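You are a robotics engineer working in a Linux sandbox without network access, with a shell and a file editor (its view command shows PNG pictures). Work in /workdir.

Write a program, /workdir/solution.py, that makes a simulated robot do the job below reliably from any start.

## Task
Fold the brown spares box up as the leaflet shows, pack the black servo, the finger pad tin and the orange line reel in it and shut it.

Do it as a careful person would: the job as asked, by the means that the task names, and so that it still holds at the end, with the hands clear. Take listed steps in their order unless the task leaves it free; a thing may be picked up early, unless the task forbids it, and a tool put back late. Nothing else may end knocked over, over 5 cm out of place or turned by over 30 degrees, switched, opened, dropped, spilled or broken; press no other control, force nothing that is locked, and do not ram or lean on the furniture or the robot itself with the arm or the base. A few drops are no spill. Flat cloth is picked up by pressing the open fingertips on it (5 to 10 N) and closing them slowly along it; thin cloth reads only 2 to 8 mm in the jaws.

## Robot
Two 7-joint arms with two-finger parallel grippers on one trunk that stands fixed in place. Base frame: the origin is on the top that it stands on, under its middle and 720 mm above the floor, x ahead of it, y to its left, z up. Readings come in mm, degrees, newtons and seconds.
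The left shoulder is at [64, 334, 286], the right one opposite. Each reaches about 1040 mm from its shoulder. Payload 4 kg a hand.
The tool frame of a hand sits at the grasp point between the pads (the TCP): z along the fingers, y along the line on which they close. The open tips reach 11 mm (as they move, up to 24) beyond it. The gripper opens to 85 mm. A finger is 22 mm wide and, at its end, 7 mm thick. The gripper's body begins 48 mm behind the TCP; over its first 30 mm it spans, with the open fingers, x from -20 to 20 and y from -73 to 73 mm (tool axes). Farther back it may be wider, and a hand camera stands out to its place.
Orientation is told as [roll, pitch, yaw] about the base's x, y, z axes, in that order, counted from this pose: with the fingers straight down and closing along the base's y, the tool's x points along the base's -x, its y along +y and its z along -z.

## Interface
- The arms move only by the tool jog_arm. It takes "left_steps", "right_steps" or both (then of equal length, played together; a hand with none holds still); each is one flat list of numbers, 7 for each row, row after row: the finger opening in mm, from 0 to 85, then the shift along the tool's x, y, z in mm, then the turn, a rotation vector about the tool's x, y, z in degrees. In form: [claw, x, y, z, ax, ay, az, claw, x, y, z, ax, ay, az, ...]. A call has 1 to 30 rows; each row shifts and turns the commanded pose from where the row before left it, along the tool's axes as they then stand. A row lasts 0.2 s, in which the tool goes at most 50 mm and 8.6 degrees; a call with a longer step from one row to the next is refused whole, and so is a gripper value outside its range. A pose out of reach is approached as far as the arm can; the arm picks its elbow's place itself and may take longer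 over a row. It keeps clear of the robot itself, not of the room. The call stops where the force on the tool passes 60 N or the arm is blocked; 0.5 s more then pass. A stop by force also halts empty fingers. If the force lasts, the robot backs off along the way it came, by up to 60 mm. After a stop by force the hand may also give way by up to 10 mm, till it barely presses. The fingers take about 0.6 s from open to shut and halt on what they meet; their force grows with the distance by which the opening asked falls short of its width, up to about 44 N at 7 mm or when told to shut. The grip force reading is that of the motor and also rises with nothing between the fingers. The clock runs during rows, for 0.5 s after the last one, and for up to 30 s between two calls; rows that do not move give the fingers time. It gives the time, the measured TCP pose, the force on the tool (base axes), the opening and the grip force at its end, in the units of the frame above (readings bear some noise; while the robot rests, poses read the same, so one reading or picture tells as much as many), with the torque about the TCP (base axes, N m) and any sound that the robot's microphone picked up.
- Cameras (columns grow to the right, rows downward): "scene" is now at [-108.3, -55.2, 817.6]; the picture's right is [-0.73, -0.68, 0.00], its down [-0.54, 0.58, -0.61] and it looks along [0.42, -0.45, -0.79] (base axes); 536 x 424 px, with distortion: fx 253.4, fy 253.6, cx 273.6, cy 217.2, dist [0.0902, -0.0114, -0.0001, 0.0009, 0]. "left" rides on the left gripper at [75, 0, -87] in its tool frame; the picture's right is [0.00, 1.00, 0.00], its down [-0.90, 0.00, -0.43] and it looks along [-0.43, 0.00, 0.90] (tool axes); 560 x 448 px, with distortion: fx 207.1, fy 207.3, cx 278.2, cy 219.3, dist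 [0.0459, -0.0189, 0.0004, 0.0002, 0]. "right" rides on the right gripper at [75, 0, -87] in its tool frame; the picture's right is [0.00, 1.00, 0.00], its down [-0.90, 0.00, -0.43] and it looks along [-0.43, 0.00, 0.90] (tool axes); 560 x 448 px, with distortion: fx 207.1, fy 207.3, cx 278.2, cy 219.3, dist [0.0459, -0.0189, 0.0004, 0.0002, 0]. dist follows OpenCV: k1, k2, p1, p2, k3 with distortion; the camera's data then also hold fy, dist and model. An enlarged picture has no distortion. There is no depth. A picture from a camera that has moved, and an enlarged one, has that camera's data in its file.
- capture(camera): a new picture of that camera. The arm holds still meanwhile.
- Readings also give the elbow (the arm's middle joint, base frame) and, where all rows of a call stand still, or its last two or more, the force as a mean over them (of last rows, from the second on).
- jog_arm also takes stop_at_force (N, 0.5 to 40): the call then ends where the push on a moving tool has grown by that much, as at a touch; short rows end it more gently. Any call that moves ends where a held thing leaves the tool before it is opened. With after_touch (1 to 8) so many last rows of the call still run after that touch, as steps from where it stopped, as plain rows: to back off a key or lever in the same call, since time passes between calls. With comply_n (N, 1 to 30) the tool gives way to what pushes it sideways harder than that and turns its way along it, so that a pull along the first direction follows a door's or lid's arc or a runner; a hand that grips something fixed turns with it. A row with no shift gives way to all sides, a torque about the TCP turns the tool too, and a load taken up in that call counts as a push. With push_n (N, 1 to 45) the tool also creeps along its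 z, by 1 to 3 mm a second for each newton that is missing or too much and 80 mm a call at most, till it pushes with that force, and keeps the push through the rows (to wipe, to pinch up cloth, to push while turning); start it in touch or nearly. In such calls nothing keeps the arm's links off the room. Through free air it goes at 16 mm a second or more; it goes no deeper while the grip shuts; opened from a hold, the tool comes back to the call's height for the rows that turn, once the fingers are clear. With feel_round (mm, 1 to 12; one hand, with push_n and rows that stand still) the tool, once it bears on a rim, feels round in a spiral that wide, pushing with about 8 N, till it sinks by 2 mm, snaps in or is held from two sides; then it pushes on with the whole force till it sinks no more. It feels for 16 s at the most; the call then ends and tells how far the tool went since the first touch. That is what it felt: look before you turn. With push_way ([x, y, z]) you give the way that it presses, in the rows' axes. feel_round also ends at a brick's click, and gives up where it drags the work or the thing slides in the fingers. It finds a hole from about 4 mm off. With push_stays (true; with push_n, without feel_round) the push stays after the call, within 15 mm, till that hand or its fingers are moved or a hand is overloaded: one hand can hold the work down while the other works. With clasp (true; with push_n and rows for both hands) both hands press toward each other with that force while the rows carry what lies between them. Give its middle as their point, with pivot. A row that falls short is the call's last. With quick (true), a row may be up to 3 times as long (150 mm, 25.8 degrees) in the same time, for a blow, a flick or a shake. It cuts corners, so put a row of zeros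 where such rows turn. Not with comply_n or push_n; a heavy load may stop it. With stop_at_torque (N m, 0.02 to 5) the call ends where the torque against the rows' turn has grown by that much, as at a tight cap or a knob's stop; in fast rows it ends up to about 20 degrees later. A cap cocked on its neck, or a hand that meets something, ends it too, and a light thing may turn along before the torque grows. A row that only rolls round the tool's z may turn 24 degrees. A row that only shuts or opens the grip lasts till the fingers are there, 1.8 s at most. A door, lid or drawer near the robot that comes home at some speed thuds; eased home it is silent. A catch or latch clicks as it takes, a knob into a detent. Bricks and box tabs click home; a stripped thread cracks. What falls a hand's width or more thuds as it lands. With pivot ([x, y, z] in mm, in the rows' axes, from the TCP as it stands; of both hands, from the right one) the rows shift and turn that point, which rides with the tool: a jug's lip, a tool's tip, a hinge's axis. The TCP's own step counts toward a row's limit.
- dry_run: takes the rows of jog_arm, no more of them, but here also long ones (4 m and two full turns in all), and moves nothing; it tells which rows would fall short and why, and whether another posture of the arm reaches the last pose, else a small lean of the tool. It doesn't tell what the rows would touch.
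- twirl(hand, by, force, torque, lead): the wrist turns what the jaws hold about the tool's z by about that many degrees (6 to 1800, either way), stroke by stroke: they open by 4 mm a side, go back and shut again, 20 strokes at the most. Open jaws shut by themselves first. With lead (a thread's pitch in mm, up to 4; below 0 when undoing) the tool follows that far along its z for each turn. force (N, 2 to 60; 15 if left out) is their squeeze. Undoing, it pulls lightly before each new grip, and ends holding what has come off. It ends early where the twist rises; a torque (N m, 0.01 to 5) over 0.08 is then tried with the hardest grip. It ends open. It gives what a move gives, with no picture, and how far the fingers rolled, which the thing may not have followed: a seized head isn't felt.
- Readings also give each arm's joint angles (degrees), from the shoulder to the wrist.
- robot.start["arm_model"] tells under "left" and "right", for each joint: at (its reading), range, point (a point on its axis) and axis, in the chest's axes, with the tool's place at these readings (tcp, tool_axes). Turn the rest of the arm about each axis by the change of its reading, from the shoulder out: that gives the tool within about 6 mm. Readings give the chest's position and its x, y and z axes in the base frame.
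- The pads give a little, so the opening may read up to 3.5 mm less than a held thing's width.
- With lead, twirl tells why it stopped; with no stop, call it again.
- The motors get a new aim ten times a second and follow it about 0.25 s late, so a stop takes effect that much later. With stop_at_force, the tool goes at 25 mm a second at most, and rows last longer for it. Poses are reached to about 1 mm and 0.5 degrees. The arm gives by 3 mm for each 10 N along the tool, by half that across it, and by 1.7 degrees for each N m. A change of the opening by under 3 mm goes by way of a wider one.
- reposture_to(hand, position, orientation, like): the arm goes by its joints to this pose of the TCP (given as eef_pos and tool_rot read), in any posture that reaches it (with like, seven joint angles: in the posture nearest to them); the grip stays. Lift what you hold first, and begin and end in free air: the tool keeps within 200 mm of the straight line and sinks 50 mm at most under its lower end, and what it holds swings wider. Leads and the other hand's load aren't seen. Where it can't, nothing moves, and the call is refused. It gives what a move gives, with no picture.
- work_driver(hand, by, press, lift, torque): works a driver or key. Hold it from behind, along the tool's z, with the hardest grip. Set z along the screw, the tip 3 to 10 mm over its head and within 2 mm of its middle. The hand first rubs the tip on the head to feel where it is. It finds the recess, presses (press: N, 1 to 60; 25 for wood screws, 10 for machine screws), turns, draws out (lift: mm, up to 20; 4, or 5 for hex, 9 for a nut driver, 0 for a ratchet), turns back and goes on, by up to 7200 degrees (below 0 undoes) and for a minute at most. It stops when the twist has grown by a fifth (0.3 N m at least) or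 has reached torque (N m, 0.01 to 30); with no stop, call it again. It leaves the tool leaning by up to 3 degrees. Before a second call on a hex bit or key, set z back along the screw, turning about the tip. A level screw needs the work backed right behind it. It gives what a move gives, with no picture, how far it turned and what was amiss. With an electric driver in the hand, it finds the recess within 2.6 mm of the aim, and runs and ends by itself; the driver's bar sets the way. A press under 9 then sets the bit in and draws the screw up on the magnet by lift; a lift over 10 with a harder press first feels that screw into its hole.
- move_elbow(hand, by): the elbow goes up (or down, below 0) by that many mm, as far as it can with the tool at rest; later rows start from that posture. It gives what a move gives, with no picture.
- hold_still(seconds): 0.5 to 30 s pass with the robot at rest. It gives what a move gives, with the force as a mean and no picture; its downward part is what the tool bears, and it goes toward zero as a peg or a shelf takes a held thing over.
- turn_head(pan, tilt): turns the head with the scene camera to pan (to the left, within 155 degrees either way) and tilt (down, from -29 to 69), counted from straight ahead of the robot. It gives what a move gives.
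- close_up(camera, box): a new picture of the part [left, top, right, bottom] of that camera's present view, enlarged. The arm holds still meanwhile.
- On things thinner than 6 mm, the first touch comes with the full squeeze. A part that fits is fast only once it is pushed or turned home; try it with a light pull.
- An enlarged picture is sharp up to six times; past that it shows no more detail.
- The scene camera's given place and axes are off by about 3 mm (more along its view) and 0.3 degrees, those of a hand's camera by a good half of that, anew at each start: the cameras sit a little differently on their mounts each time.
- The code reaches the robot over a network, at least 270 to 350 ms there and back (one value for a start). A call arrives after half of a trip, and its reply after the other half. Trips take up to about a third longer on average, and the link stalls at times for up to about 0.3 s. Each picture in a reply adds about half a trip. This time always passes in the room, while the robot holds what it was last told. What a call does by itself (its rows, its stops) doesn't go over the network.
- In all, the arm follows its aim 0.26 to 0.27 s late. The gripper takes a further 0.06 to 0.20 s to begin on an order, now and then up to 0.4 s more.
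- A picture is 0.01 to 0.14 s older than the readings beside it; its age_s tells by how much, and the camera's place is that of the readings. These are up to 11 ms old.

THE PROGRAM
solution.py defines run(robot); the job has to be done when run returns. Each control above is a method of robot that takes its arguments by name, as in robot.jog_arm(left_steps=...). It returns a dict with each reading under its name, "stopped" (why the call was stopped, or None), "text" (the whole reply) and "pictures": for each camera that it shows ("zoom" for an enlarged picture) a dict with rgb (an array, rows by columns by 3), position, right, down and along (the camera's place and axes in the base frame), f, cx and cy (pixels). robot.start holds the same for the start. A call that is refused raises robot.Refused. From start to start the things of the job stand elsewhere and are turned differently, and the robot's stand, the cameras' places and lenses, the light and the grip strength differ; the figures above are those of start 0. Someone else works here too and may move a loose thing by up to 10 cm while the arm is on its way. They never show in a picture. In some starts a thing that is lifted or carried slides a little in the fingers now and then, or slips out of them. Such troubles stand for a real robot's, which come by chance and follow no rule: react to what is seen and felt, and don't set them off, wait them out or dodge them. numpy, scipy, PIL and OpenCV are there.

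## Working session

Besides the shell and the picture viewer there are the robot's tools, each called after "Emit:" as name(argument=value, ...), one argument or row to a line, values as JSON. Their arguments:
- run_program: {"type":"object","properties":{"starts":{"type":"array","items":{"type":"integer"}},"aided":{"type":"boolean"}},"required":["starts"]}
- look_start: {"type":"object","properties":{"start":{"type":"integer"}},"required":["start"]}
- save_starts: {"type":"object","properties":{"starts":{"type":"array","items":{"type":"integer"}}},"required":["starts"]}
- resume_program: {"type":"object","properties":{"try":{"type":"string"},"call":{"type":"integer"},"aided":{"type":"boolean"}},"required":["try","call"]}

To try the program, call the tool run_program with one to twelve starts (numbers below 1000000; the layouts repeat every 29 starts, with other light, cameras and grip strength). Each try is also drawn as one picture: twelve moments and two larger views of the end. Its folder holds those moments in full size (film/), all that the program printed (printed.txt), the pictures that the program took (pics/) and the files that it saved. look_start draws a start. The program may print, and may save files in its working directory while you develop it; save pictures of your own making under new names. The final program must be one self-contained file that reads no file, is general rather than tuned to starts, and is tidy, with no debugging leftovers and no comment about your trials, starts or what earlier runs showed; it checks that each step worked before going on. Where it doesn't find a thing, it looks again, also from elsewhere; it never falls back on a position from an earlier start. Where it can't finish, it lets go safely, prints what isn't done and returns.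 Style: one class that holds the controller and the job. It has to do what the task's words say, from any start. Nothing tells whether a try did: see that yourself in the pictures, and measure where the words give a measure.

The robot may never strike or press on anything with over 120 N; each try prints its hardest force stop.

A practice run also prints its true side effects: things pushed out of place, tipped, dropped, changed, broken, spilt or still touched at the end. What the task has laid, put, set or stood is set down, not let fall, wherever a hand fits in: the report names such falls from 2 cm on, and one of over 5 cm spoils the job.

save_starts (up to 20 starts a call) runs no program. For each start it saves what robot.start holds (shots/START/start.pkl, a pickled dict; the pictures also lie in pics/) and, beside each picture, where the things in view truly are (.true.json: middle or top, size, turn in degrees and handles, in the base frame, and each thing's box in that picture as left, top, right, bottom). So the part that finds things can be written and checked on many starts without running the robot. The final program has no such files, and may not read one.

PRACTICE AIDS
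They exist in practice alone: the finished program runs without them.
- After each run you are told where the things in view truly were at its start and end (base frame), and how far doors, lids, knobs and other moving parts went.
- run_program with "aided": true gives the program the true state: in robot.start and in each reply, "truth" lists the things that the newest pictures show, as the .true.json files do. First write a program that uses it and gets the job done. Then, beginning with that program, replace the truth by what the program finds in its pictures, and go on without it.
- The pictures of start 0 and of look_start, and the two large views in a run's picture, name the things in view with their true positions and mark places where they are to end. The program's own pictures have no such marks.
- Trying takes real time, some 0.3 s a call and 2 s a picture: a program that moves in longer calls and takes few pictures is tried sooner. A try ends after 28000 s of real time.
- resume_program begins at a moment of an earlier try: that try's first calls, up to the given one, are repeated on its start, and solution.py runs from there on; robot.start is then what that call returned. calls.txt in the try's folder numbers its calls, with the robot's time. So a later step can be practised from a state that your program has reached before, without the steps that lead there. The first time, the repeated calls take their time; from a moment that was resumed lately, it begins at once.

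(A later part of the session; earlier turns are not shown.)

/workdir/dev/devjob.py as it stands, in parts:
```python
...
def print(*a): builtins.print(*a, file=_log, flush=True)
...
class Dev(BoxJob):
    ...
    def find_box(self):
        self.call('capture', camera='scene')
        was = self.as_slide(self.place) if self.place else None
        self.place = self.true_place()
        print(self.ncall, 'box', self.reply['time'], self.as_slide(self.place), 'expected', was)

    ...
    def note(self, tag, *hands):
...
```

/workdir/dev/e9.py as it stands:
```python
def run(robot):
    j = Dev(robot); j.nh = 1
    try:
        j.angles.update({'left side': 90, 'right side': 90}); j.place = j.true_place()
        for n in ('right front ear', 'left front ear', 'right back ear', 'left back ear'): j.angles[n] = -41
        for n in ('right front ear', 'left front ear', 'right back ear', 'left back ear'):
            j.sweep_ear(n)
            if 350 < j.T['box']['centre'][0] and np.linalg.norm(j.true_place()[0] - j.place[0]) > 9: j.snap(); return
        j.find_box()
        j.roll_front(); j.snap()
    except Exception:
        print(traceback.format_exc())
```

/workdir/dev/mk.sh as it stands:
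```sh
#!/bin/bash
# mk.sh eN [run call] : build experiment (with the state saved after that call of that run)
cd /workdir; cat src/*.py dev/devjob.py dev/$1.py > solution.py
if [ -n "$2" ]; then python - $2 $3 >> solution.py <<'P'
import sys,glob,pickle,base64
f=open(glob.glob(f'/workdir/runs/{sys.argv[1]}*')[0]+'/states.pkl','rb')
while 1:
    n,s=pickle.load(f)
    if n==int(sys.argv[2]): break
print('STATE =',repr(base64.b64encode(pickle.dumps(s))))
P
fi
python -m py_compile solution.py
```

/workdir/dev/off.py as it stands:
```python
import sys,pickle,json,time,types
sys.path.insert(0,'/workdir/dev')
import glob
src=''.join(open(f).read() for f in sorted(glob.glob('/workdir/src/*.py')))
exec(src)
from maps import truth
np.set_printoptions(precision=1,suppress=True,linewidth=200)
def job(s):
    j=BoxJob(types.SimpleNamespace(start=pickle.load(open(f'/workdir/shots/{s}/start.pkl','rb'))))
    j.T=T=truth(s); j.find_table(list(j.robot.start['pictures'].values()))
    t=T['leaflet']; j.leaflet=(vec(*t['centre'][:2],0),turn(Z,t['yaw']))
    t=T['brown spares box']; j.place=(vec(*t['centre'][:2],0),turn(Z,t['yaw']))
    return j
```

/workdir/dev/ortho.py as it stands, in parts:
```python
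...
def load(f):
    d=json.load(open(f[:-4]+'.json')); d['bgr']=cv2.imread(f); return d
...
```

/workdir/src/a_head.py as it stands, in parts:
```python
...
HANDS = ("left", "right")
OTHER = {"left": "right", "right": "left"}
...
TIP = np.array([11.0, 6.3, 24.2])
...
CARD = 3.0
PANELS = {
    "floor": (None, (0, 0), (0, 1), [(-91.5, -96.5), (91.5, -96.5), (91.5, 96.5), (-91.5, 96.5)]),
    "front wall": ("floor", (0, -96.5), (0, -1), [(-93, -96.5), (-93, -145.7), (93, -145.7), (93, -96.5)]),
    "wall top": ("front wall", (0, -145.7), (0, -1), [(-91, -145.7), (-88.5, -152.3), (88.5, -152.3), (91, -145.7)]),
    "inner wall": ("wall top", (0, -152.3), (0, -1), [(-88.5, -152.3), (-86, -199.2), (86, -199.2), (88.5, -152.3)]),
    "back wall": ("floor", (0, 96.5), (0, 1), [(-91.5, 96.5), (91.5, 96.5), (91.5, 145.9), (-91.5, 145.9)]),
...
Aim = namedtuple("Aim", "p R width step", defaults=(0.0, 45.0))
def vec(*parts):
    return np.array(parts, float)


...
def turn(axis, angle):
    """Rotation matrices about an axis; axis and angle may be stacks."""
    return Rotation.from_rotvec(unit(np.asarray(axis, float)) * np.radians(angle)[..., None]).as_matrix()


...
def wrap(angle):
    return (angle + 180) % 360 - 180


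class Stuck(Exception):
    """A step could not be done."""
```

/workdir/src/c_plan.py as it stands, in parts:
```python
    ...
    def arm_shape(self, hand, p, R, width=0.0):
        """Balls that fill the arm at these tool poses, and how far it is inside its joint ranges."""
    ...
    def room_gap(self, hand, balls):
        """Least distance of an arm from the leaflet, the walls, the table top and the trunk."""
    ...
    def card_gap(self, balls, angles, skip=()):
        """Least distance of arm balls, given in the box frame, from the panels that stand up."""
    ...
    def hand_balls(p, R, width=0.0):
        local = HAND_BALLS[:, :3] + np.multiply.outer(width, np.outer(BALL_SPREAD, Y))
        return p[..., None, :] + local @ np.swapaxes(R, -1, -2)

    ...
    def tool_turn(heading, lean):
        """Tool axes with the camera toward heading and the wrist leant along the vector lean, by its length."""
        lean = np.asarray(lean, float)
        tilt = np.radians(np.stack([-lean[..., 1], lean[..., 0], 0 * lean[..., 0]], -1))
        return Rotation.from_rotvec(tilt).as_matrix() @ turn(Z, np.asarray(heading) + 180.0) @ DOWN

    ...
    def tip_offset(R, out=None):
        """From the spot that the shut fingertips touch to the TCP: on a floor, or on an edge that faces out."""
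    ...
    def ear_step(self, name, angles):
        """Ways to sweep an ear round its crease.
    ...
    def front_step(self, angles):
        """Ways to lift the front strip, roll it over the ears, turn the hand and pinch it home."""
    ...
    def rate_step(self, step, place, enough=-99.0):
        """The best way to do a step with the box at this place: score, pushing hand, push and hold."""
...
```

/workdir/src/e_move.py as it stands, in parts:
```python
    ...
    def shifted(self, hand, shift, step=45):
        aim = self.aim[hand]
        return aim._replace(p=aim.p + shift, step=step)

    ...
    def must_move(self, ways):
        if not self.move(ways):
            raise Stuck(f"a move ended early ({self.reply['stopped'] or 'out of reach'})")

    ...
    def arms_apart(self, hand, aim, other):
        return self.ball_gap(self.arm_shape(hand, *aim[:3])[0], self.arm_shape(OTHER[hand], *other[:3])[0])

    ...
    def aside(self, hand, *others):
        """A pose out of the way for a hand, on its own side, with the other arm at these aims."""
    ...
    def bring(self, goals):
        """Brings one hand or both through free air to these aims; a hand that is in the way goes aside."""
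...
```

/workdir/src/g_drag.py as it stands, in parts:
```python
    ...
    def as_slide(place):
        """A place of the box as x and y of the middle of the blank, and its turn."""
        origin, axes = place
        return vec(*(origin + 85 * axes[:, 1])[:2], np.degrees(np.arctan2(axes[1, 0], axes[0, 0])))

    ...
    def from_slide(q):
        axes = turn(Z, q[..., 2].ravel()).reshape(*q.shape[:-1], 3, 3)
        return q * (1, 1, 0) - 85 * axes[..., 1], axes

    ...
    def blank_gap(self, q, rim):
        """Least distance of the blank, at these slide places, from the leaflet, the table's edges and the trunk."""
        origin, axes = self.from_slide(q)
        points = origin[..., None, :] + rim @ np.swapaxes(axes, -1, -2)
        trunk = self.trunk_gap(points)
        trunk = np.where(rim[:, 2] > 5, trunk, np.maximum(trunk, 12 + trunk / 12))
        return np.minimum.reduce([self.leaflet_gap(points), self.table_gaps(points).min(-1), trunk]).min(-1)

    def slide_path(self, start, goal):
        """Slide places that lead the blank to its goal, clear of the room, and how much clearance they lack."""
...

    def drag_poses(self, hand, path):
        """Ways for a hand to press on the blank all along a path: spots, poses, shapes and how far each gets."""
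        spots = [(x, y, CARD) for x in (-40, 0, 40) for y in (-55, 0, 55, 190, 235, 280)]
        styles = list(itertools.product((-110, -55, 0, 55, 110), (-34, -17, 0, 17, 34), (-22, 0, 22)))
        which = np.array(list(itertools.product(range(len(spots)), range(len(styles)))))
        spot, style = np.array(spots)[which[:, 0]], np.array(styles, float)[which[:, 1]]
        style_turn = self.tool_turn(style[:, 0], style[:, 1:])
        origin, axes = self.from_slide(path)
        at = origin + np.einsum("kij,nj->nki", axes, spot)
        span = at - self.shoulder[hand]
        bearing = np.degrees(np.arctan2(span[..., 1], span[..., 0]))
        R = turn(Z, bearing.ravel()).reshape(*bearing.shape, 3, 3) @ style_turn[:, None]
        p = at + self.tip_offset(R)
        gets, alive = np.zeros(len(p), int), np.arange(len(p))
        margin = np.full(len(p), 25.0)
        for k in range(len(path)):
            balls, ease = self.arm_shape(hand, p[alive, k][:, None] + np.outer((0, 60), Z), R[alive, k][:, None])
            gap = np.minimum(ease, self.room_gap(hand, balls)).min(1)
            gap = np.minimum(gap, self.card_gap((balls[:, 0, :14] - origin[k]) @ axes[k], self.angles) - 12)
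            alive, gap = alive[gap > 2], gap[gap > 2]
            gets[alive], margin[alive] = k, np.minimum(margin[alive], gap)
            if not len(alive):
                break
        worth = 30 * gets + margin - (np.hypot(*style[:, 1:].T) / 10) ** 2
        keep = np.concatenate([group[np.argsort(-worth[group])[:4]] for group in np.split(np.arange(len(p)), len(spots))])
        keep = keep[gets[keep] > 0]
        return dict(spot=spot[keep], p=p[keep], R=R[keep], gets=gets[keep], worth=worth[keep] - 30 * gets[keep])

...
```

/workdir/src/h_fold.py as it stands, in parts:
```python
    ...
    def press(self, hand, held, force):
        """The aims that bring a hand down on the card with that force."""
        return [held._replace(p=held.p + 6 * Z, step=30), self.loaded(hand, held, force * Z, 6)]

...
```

```bash
cd /workdir; python - <<'P'
import pickle,numpy as np,sys
sys.path.insert(0,'dev')
from off import *
f=open('runs/029_start17/calls.pkl','rb')
n,a,b,r=pickle.load(f)
for d in (b,r):
    print({k:v for k,v in d.items() if k not in('text',) and ('left' in k or 'right_e' in k or 'right_j' in k)})
print(r['text'][:600]); print(len(a['left_steps'])/7)
j=job(17); print(j.table); print(j.arm_model['left']['range'])
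P
```

```text
{'left_eef_pos': [453.9, -21.1, 97.6], 'left_tool_rot': [14.0, 4.4, -141.4], 'left_wrist_force': [0.0, 0.4, 0.3], 'left_wrist_torque': [-0.03, 0.02, -0.01], 'left_gripper_width': 0.0, 'left_grip_force': 28.9, 'left_joint angles': [55.3, 35.4, 18.5, 103.9, -18.7, 28.6, -64.1], 'left_elbow': [205.1, 131.2, 625.6], 'right_eef_pos': [358.0, -122.4, 99.9], 'right_joint angles': [21.3, 30.9, 8.0, 116.6, -36.5, 48.5, -127.7], 'right_elbow': [265.8, -255.5, 643.7]}
{'left_eef_pos': [585.4, -76.6, 90.7], 'left_tool_rot': [2.3, 3.1, 36.4], 'left_wrist_force': [0.1, 0.1, -0.6], 'left_wrist_torque': [0.01, 0.01, 0.0], 'left_gripper_width': 0.0, 'left_grip_force': 28.9, 'left_joint angles': [28.9, 65.8, -27.2, 39.8, 22.3, 80.9, 97.9], 'left_elbow': [398.3, 151.2, 461.9], 'right_eef_pos': [358.1, -122.5, 100.0], 'right_joint angles': [21.3, 30.9, 8.0, 116.6, -36.5, 48.5, -127.7], 'right_elbow': [265.8, -255.5, 643.7], "left joints allow a turn about the tool's z of": [80.0, -290.0], 'the left forearm leant on something, up to 31 N': '', 'stopped in row 24 (left hand)': 'the arm was blocked; the commanded pose is now the measured one'}
time: 227.4
left_eef_pos: [585.4, -76.6, 90.7]
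left_tool_rot: [2.3, 3.1, 36.4]
left_wrist_force: [0.1, 0.1, -0.6]
left_wrist_torque: [0.01, 0.01, 0.0]
left_gripper_width: 0.0
left_grip_force: 28.9
left_joint angles: [28.9, 65.8, -27.2, 39.8, 22.3, 80.9, 97.9]
left_elbow: [398.3, 151.2, 461.9]
right_eef_pos: [358.1, -122.5, 100.0]
right_tool_rot: [24.1, -1.0, 37.9]
right_wrist_force: [0.1, 0.1, 0.3]
right_wrist_torque: [-0.02, 0.02, 0.01]
right_gripper_width: 0.0
right_grip_force: 30.8
right_joint angles: [21.3, 30.9, 8.0, 116.6, -36.5, 48.5, -127.7]
right_elbow: [265.8, -255.5, 643.7]
left joi
24.0
[[   0.    1. 1004.]
 [   1.    0.  652.]
 [  -0.   -1.  396.]
 [  -1.    0.   44.]]
[[-175.0, 175.0], [-126.0, 126.0], [-175.0, 175.0], [2.0, 145.0], [-175.0, 175.0], [-117.0, 117.0], [-175.0, 175.0]]
```

View /workdir/runs/029_start17/film.png

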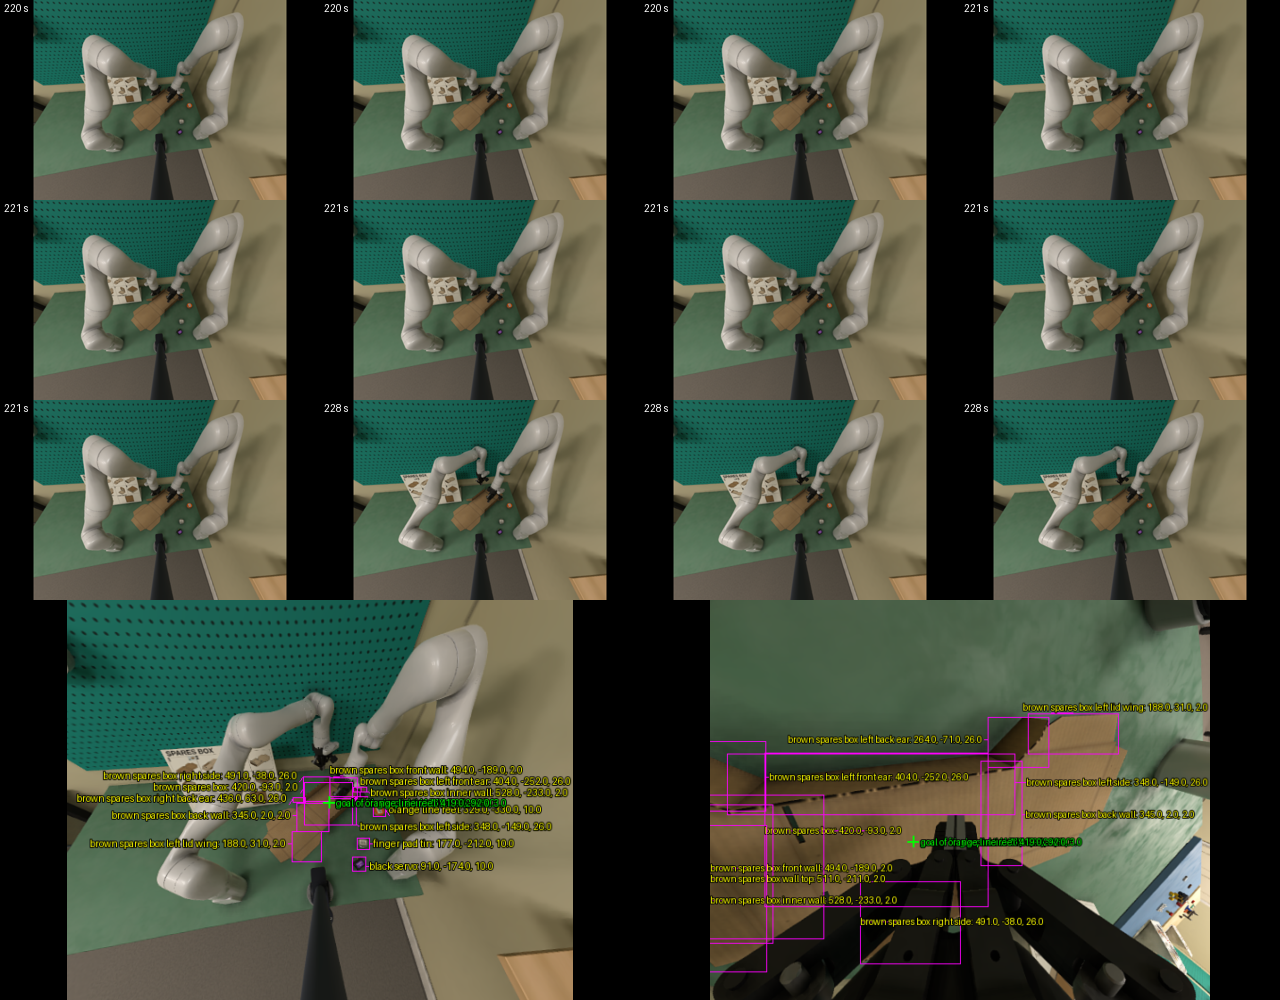

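```bash
cd /workdir
python - <<'P'
s=open('src/g_drag.py').read()
a=s.index("    def drag_poses")
s=s[:a]+'''    def handles(self):
        """Tool poses, in the box frame, that pinch a wall which stands up."""
        poses = []
        for name in ("right side", "left side"):
            if self.angles.get(name, 0) > 70:
                point, out = vec(*PANELS[name][1], 20), vec(*PANELS[name][2], 0)
                along = np.cross(Z, out)
                for station, flip, lean in itertools.product((-45, 0, 45), (90, -90), np.linspace(-42, 42, 7)):
                    R = self.tool_turn(np.degrees(np.arctan2(out[1], out[0])) + flip, lean * along[:2])
                    poses.append((point + (station - .5 * lean) * along - TIP[2] * R[:, 2], R, (lean / 20) ** 2))
        p, R, cost = map(np.array, zip(*poses))
        free = self.card_gap(self.hand_balls(p, R, 36), self.angles, ("right side", "left side")) > 0
        return p[free], R[free], cost[free]

    def slide_poses(self, hand, path):
        """Ways for a hand to take the blank along a path: by a wall, or by a fingertip while all is flat."""
        origin, axes = self.from_slide(path)
        if self.angles:
            p, R, cost = self.handles()
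            return origin + np.einsum("kij,nj->nki", axes, p), axes @ R[:, None], cost
        spots = [(x, y, CARD) for x in (-50, 0, 50) for y in (-60, 0, 60, 190, 270)]
        ways = list(itertools.product(spots, (-90, 0, 90), (-40, -20, 0, 20, 40), (-25, 0, 25)))
        spot, style = np.array([way[0] for way in ways]), np.array([way[1:] for way in ways], float)
        at = origin + np.einsum("kij,nj->nki", axes, spot)
        span = at - self.shoulder[hand]
        bearing = np.degrees(np.arctan2(span[..., 1], span[..., 0]))
        R = turn(Z, bearing.ravel()).reshape(*bearing.shape, 3, 3) @ self.tool_turn(style[:, 0], style[:, 1:])[:, None]
        return at + self.tip_offset(R), R, (np.hypot(*style[:, 1:].T) / 12) ** 2 + np.abs(spot[:, 1] - 40) / 30

    def plan_slide(self, path):
        """The hand and its poses that take the blank farthest along a path in one go."""
        best = (0, None, None, None)
        for hand in HANDS:
            p, R, cost = self.slide_poses(hand, path)
            margin, alive = np.full(len(p), 30.0), np.arange(len(p))
            for k in range(len(path)):
                balls, ease = self.arm_shape(hand, p[alive, k][:, None] + np.outer((0, 60), Z), R[alive, k][:, None], 30)
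                margin[alive] = np.minimum(margin[alive], np.minimum(ease, self.room_gap(hand, balls)).min(1))
                alive = alive[margin[alive] > 5]
                if not len(alive):
                    break
                i = alive[np.argmax((margin - cost)[alive])]
                worth = 40 * k + margin[i] - cost[i] - np.linalg.norm(p[i, 0] - self.aim[hand].p) / 60
                if k and (best[1] is None or worth > best[0]):
                    best = (worth, hand, p[i, :k + 1], R[i, :k + 1])
        return best[1:]

    def slide(self, hand, p, R):
        """Takes hold of the blank and slides it through these poses."""
        width = 36.0 if self.angles else 0.0
        above, way = Aim(p[0] + 60 * Z, R[0], width), [Aim(*pose) for pose in zip(p, R)]
        goals = {hand: above}
        if min(self.arms_apart(hand, aim, self.aim[OTHER[hand]]) for aim in way) < 50 or self.aim[OTHER[hand]].p[2] < 150:
            goals[OTHER[hand]] = self.aside(OTHER[hand], above, *way)
        self.bring(goals)
        if self.angles:
            self.must_move({hand: [Aim(p[0], R[0], width, 20), Aim(p[0], R[0], 16), Aim(p[0], R[0], 8)]})
            self.must_move({hand: [way[0]]})
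            self.note("pinched", hand)
            self.must_move({hand: [aim._replace(step=20) for aim in way[1:]]})
            self.note("slid", hand)
            self.must_move({hand: [way[-1]._replace(width=width)]})
        else:
            self.must_move({hand: self.press(hand, way[0], 10)})
            down = self.aim[hand].p - p[0]
            self.must_move({hand: [aim._replace(p=aim.p + down, step=14) for aim in way[1:]]})
        self.must_move({hand: [self.shifted(hand, 12 * Z, 6), self.shifted(hand, 70 * Z, 30)]})

    def slide_to(self, goal, close=10.0):
        """Slides the blank to a slide place, in as many goes as it takes."""
        for _ in range(9):
            now = self.as_slide(self.place)
            goal = goal + (0, 0, wrap(goal[2] - now[2]) + now[2] - goal[2])
            if np.linalg.norm((goal - now) * (1, 1, 4)) < close:
                return
            path = self.slide_path(now, goal)[0]
            length = np.r_[0, np.cumsum(np.linalg.norm(np.diff(path, axis=0) * (1, 1, 3), axis=1))]
            marks = np.linspace(0, length[-1], int(length[-1] / 24) + 2)
            path = np.stack([np.interp(marks, length, column) for column in path.T], 1)
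            hand, p, R = self.plan_slide(path)
            if hand is None:
                raise Stuck("the blank cannot be slid to where both hands reach it")
            self.slide(hand, p, R)
            self.place = self.from_slide(path[len(p) - 1])
            self.find_box()
'''
open('src/g_drag.py','w').write(s)
P
cat > /tmp/t.py <<'P'
import sys; sys.path.insert(0,'dev')
from off import *
j=job(17); ang={'left side':90,'right side':90}
E=('right front ear', 'left front ear', 'right back ear', 'left back ear')
steps=[j.ear_step(n,ang) for n in E]+[j.front_step(ang)]
rim=j.rim(ang)
for x in (340,370,400):
  for y in (-120,-80,-40):
    for a in (25,40,55):
        pl=(vec(x,y,0),turn(Z,a))
        print(x,y,a,round(float(j.blank_gap(j.as_slide(pl),rim))),[round(j.rate_step(s,pl)[0]) for s in steps],end=' | ')
    print()
P
python /tmp/t.py
```

```text
340 -120 25 59 [34, -32, 33, 32, 21] | 340 -120 40 12 [34, 7, 24, 33, 27] | 340 -120 55 9 [34, 24, 27, 32, 31] | 
340 -80 25 61 [34, -20, 19, 31, 27] | 340 -80 40 30 [34, 28, 23, 32, 28] | 340 -80 55 9 [34, 34, 26, 19, 29] | 
340 -40 25 34 [34, -23, -9, 28, 28] | 340 -40 40 41 [34, 28, 19, 31, 28] | 340 -40 55 11 [34, 34, 26, 24, 29] | 
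370 -120 25 47 [11, -3, 33, 32, 22] | 370 -120 40 31 [18, 24, 22, 33, 27] | 370 -120 55 11 [31, 24, 21, 23, 26] | 
370 -80 25 33 [11, -5, 14, 31, 27] | 370 -80 40 53 [18, 28, 11, 33, 28] | 370 -80 55 12 [32, 34, 20, 14, 27] | 
370 -40 25 31 [11, 7, -18, 31, 28] | 370 -40 40 61 [18, 28, 2, 33, 28] | 370 -40 55 12 [29, 34, 22, 34, 28] | 
400 -120 25 19 [-7, 13, 31, 32, 22] | 400 -120 40 58 [3, 24, 20, 33, 27] | 400 -120 55 14 [18, 24, 22, 19, 16] | 
400 -80 25 7 [-6, 25, 5, 31, 27] | 400 -80 40 58 [8, 32, -6, 34, 28] | 400 -80 55 25 [18, 34, 20, 15, 16] | 
400 -40 25 3 [-4, 28, -28, 31, 28] | 400 -40 40 55 [5, 28, -18, 33, 28] | 400 -40 55 30 [17, 34, 12, 34, 19] | 
```

```bash
cd /workdir; sed -i 's/^        for n in (.right front ear., .left front ear., .right back ear., .left back ear.): j.angles\[n\] = -41/&\n        j.slide_to(j.as_slide((vec(365, -85, 0), turn(Z, 48))))/' dev/e9.py; sed 's/ j.place = j.true_place()//; s/350 </950 </' dev/e9.py > dev/e9f.py; sed -i "s/if 350 < j.T\['box'\]\['centre'\]\[0\] and/if/" dev/e9.py; dev/mk.sh e9f 026 98; python dev/fake.py 17 | cut -c1-150 | tail -3; grep "plan\|pinched\|slid\|^box" /tmp/log.txt | cut -c1-170; dev/mk.sh e9 026 98; cat dev/e9.py
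```

```text
157 136 let go: r tip[-15.  -84.4   7.5] e[0 0 0] F[0 0 0] w26.0/0.1 | LS91 LBE-41 | box [207. 329.] -31.0 
158 139 done: r tip[-15.  -84.4  76. ] e[0 0 0] F[0 0 0] w26.0/0.1 | LS91 LBE-41 | box [207. 329.] -31.0 
 3.5023162364959717
102 10 pinched: l tip[ 91.5 -45.   20. ] e[0 0 0] F[0 0 0] | LS91 LBE-41 | box [109. 401.] -21.0 
103 12 slid: l tip[60.1 12.5 20. ] e[0 0 0] F[0 0 0] | LS91 LBE-41 | box [109. 401.] -21.0 
box 14.7 [301.8 -28.1  48. ]
  plan 34 right push x [ 1.  -0.1 -0.1] z [-0.1  0.  -1. ] [140.9 -96.6  92.5] hold [-45.  70.   3.] x [-0.7 -0.7  0. ] z [ 0. -0. -1.]
  plan 33 right push x [-1.  -0.1 -0. ] z [ 0.   0.2 -1. ] [-143.   -95.1   92.8] hold [ 0. 70.  3.] x [ 0.7 -0.7 -0. ] z [-0.  0. -1.]
  plan 19 left push x [-1.  -0.1  0.2] z [-0.2 -0.1 -1. ] [144.1  98.7  93.9] hold [  0. -70.   3.] x [-0.7 -0.7 -0.3] z [ 0.2  0.2 -1. ]
  plan 33 left push x [-1.   0.1 -0.1] z [ 0.1 -0.  -1. ] [-140.9   96.6   92.5] hold [  0. -70.   3.] x [-0.7 -0.7 -0.3] z [ 0.2  0.2 -1. ]
box 84.1 [301.8 -28.1  48. ]
  plan 28 right push x [-0. -1. -0.] z [ 0.  0. -1.] [ -15.  -222.4   25.4] hold [-30.  75.   3.] x [ 0.7 -0.7 -0.2] z [-0.3 -0.1 -1. ]
def run(robot):
    j = Dev(robot); j.nh = 1
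    try:
        j.angles.update({'left side': 90, 'right side': 90}); j.place = j.true_place()
        for n in ('right front ear', 'left front ear', 'right back ear', 'left back ear'): j.angles[n] = -41
        j.slide_to(j.as_slide((vec(365, -85, 0), turn(Z, 48))))
        for n in ('right front ear', 'left front ear', 'right back ear', 'left back ear'):
            j.sweep_ear(n)
            if np.linalg.norm(j.true_place()[0] - j.place[0]) > 9: j.snap(); return
        j.find_box()
        j.roll_front(); j.snap()
    except Exception:
        print(traceback.format_exc())
```

Emit:
resume_program(
  try="026_start17",
  call=98,
  aided=true,
)

```text
start 17: the program ran to its end; ended at 352 s after 55 calls; force stops 0; side effects: kit box is still touched; kit box roll is still touched; kit box inner is still touched; picture: runs/030_start17/film.png
truly, at the start (base frame, mm): brown spares box middle [259.0, 289.0, 2.0], turned 17.0 degrees; black servo middle [91.0, -174.0, 10.0], turned -64.0 degrees; brown spares box inside top [258.0, 291.0, 3.0], turned 17.0 degrees; finger pad tin middle [96.0, 142.0, 10.0], turned 12.0 degrees; orange line reel middle [238.0, -94.0, 10.0], turned 108.0 degrees; leaflet middle [530.0, 357.0, 133.0], turned -88.0 degrees; brown spares box right lid wing middle [288.0, 551.0, 2.0], turned to 0.0 degrees (shut 90.0, open 0.0); brown spares box inner wall middle [311.0, 121.0, 2.0], turned to 0.0 degrees (shut 90.0, open 0.0); brown spares box right back ear middle [333.0, 439.0, 2.0], turned to 0.0 degrees (shut 90.0, open 0.0); brown spares box wall top middle [303.0, 147.0, 2.0], turned to -0.0 degrees (shut 90.0, open 0.0); brown spares box front wall middle [295.0, 173.0, 2.0], turned to -0.0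 degrees (shut 90.0, open 0.0); brown spares box right front ear middle [406.0, 207.0, 2.0], turned to -0.0 degrees (shut 90.0, open 0.0); brown spares box left front ear middle [185.0, 138.0, 2.0], turned to -0.0 degrees (shut 90.0, open 0.0); brown spares box right side middle [370.0, 324.0, 2.0], turned to 0.0 degrees (shut 90.0, open 0.0); brown spares box lid middle [188.0, 516.0, 2.0], turned to 0.0 degrees (shut 90.0, open 0.0); brown spares box back wall middle [223.0, 405.0, 2.0], turned to -0.0 degrees (shut 90.0, open 0.0)
truly, at the end (base frame, mm): brown spares box middle [362.0, -85.0, 1.0], turned 48.0 degrees; black servo middle [91.0, -174.0, 10.0], turned -64.0 degrees; brown spares box inside top [361.0, -83.0, 3.0], turned 48.0 degrees; finger pad tin middle [177.0, -212.0, 10.0], turned 78.0 degrees; orange line reel middle [329.0, -330.0, 10.0], turned -180.0 degrees; brown spares box inner wall middle [423.0, -139.0, 50.0], turned to 20.8 degrees (shut 90.0, open 0.0); brown spares box wall top middle [443.0, -157.0, 49.0], turned to 89.1 degrees (shut 90.0, open 0.0); brown spares box left back ear middle [245.0, -67.0, 26.0], turned to 76.6 degrees (shut 90.0, open 0.0); brown spares box front wall middle [440.0, -154.0, 25.0], turned to 71.7 degrees (shut 90.0, open 0.0); brown spares box back wall middle [271.0, -4.0, 2.0], turned to 0.2 degrees (shut 90.0, open 0.0); brown spares box left front ear middle [391.0, -193.0, 26.0], turned to 88.6 degrees (shut 90.0, open 0.0); brown spares box right back ear middle [332.0, 28.0, 26.0], turned to 80.8 degrees (shut 90.0, open 0.0); brown spares box right front ear middle [473.0, -100.0, 26.0], turned to 88.6 degrees (shut 90.0, open 0.0); brown spares box left side middle [301.0, -153.0, 26.0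], turned to 90.1 degrees (shut 90.0, open 0.0); brown spares box right side middle [423.0, -16.0, 26.0], turned to 90.1 degrees (shut 90.0, open 0.0); brown spares box lid middle [184.0, 73.0, 2.0], turned to -0.3 degrees (shut 90.0, open 0.0)
truly, parts that move: brown spares box right lid wing turns from 90 (shut) to 0 (open) degrees: 0 at the start, 0 to 0.9 on the way, 0.9 at the end; brown spares box inner wall turns from 90 (shut) to 0 (open) degrees: 0 at the start, 0 to 35.2 on the way, 20.8 at the end; brown spares box right back ear turns from 90 (shut) to 0 (open) degrees: 0 at the start, -41.4 to 157 on the way, 80.8 at the end; brown spares box wall top turns from 90 (shut) to 0 (open) degrees: -0 at the start, -0 to 90 on the way, 89.1 at the end; brown spares box front wall turns from 90 (shut) to 0 (open) degrees: -0 at the start, -0.1 to 78.7 on the way, 71.7 at the end; brown spares box right front ear turns from 90 (shut) to 0 (open) degrees: -0 at the start, -41.4 to 147.5 on the way, 88.6 at the end; brown spares box left front ear turns from 90 (shut) to 0 (open) degrees: -0 at the start, -41 to 163.9 on the way, 88.6 at the end; brown spares box right side turns from 90 (shut) to 0 (open) degrees: 0 at the start, 0 to 93.5 on the way, 90.1 at the end
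```

```bash
cd /workdir; cat $(ls -d runs/*|tail -1)/log.txt | cut -c1-200 | grep -v "plan\|down:\|push:\|seat\|upright\|pried"
```

```text
102 232 pinched: l tip[ 91.1 -45.   17.3] e[ 0  0 -3] F[-1  1  0] | LS91 LBE-41 RBE-41 RS90 LFE-41 RFE-41 | box [0. 0.] 0.0 
103 234 slid: l tip[58.5 12.3 18.6] e[-1  1 -1] F[0 0 0] | LS91 LBE-41 RBE-41 RS90 LFE-41 RFE-41 | box [-39.  41.] 10.0 
106 box 236.6 [301.8 -29.1  48. ] expected [301.8 -28.1  48. ]
109 246 begun: r tip[  78.1 -135.6    5.3] e[ 1 -1 -1] F[1 0 1] | LS91 LBE-41 RBE-41 RS90 LFE-41 RFE34 | box [0. 0.] 0.0 
110 248 half: r tip[  51.2 -117.2    6.9] e[0 0 1] F[ 1 -1  0] | LS91 LBE-41 RBE-41 RS92 LFE-41 RFE76 | box [0. 0.] 0.0 
111 250 swept: r tip[ 52.7 -66.1   8.5] e[-1 -6  2] F[-2 -7  8] | LS91 LBE-41 RBE-41 RS94 LFE-41 RFE147 | box [0. 1.] 1.0 
113 254 done: r tip[  54.2 -126.7   71.7] e[-4 -2 -4] F[ 0 -1 -1] | LS91 LBE-41 RBE-41 RS92 LFE-41 RFE76 | box [0. 3.] 1.0 
116 266 begun: r tip[ -78.3 -135.8    5.4] e[-1 -1 -2] F[ 0  0 -1] | LS91 LBE-41 RBE-41 RS92 LFE30 RFE76 | box [0. 3.] 1.0 
117 267 half: r tip[ -53.9 -115.     6.5] e[-2 -2 -1] F[ 0 -1  0] | LS88 LBE-41 RBE-41 RS92 LFE74 RFE76 | box [0. 3.] 1.0 
118 269 swept: r tip[-56.3 -55.6   7.2] e[-1 -1  0] F[ 0 -1  2] | LS95 LBE-41 RBE-41 RS92 LFE164 RFE76 | box [0. 3.] 1.0 
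120 274 done: r tip[ -61.5 -124.3   74.8] e[-1 -1 -1] F[ 0 -1  0] | LS90 LBE-41 RBE-41 RS92 LFE84 RFE76 | box [1. 3.] 1.0 
123 284 begun: l tip[ 77.5 135.3   7.1] e[ 0  1 -1] F[ 0 -1  1] | LS90 LBE-41 RBE37 RS91 LFE84 RFE76 | box [1. 3.] 1.0 
124 286 half: l tip[ 47.3 113.9   7.3] e[-1  1 -1] F[0 1 0] | LS90 LBE-41 RBE86 RS91 LFE84 RFE76 | box [1. 3.] 1.0 
125 287 swept: l tip[47.7 57.4  8.6] e[0 1 0] F[-1 -1  3] | LS90 LBE-41 RBE157 RS92 LFE84 RFE76 | box [1. 3.] 1.0 
127 292 done: l tip[ 56.9 123.   76.1] e[-1 -1  0] F[0 1 0] | LS90 LBE-41 RBE81 RS90 LFE84 RFE76 | box [-1.  3.] 0.0 
130 300 begun: l tip[-76.4 134.8   6.7] e[1 0 0] F[-1  1  0] | LS90 LBE42 RBE81 RS90 LFE84 RFE76 | box [-1.  3.] 0.0 
131 301 half: l tip[-51.4 118.5   5.7] e[ 0  1 -1] F[-1  0  0] | LS92 LBE81 RBE81 RS90 LFE84 RFE76 | box [-1.  4.] 0.0 
132 303 swept: l tip[-52.   61.    7.4] e[1 1 1] F[0 0 2] | LS91 LBE150 RBE81 RS90 LFE84 RFE76 | box [-1.  4.] 0.0 
134 308 done: l tip[-57.4 125.8  73.4] e[ 1  2 -2] F[0 0 1] | LS85 LBE77 RBE81 RS90 LFE84 RFE76 | box [-1.  3.] 0.0 
135 box 307.8 [298.8 -28.1  48. ] expected [301.8 -29.1  48. ]
143 336 rolled: r tip[-15.4 -81.8  61.4] e[ 0 -2  0] F[-1  0  2] | LS85 LBE77 RBE81 RS82 FW72 LFE87 WT61 IW35 RFE86 | box [0. 0.] 0.0 
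144 339 turned: r tip[-13.3 -71.8  58.4] e[ 2 -1  0] F[ 1 -1  4] | LS85 LBE77 RBE81 RS84 FW74 LFE87 WT64 IW35 RFE87 | box [0. 0.] 0.0 
145 340 open: r tip[-14.3 -83.2  57.1] e[ 1  0 -1] F[1 0 3] w29.9/0.6 | LS85 LBE77 RBE81 RS84 FW79 LFE88 WT66 IW31 RFE88 | box [0. 0.] 0.0 
146 342 pinch 44 30: r tip[-14.1 -86.   52.2] e[ 1 -2  8] F[-2 -2 18] w30.9/2.6 | LS88 LBE77 RBE81 RS88 FW75 LFE88 WT80 IW26 RFE88 | box [0. 0.] 0.0 
147 344 pinch 52 30: r tip[-14.2 -84.8  53.1] e[ 1 -1  1] F[ 0 -2  5] w30.2/1.8 | LS88 LBE77 RBE81 RS88 FW76 LFE88 WT78 IW26 RFE88 | box [0. 0.] 0.0 
148 345 pinch 40 30: r tip[-14.2 -88.3  50.3] e[ 1 -5 10] F[-5 -4 25] w31.2/4.6 | LS90 LBE77 RBE81 RS90 FW72 LFE89 WT90 IW20 RFE89 | box [0. 0.] 0.0 
149 346 pinch 50 30: r tip[-14.1 -85.8  51.8] e[ 1 -2  2] F[ 0 -2  6] w30.4/1.3 | LS90 LBE77 RBE81 RS90 FW75 LFE89 WT86 IW19 RFE89 | box [0. 0.] 0.0 
150 348 pinch 37 30: r tip[-14.1 -88.1  50.6] e[ 1 -4 13] F[-5 -3 30] w31.2/5.2 | LS90 LBE77 RBE81 RS90 FW72 LFE89 WT90 IW19 RFE89 | box [0. 0.] 0.0 
151 349 pinch 46 30: r tip[-14.1 -88.   50.8] e[ 1 -4  5] F[-1 -3 16] w30.5/3.3 | LS90 LBE77 RBE81 RS90 FW72 LFE89 WT90 IW19 RFE89 | box [0. 0.] 0.0 
152 351 pinch 30 30: r tip[-14.1 -88.8  50.2] e[ 1 -5 20] F[-10  -1  47] w33.4/12.2 | LS90 LBE77 RBE81 RS90 FW72 LFE89 WT89 IW21 RFE89 | box [0. 0.] 0.0 
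```

```bash
cd /workdir && ls && ls src dev runs | head -100 && wc -l src/*.py
```

```text
__pycache__
dev
pics
runs
shots
solution.py
src
start0
dev:
base.py
calls.py
devjob.py
e1.py
e2.py
e3.py
e4.py
e5.py
e6.py
e7.py
e8.py
e9.py
e9f.py
fake.py
kin.py
maps.py
mk.sh
off.py
ortho.py
sheet.py

runs:
003_start5
004_start8
005_start16
006_start16
007_start16
008_start16
009_start17
010_start17
011_start16
012_start16
013_start16
014_start16
015_start16
016_start16
017_start16
018_start16
019_start0
020_start17
021_start17
022_start17
023_start17
024_start17
025_start17
026_start17
027_start17
028_start17
029_start17
030_start17

src:
a_head.py
b_init.py
c_plan.py
d_see.py
e_move.py
f_carry.py
g_drag.py
h_fold.py
   90 src/a_head.py
   17 src/b_init.py
  223 src/c_plan.py
   58 src/d_see.py
  193 src/e_move.py
   53 src/f_carry.py
  135 src/g_drag.py
  145 src/h_fold.py
  914 total
```

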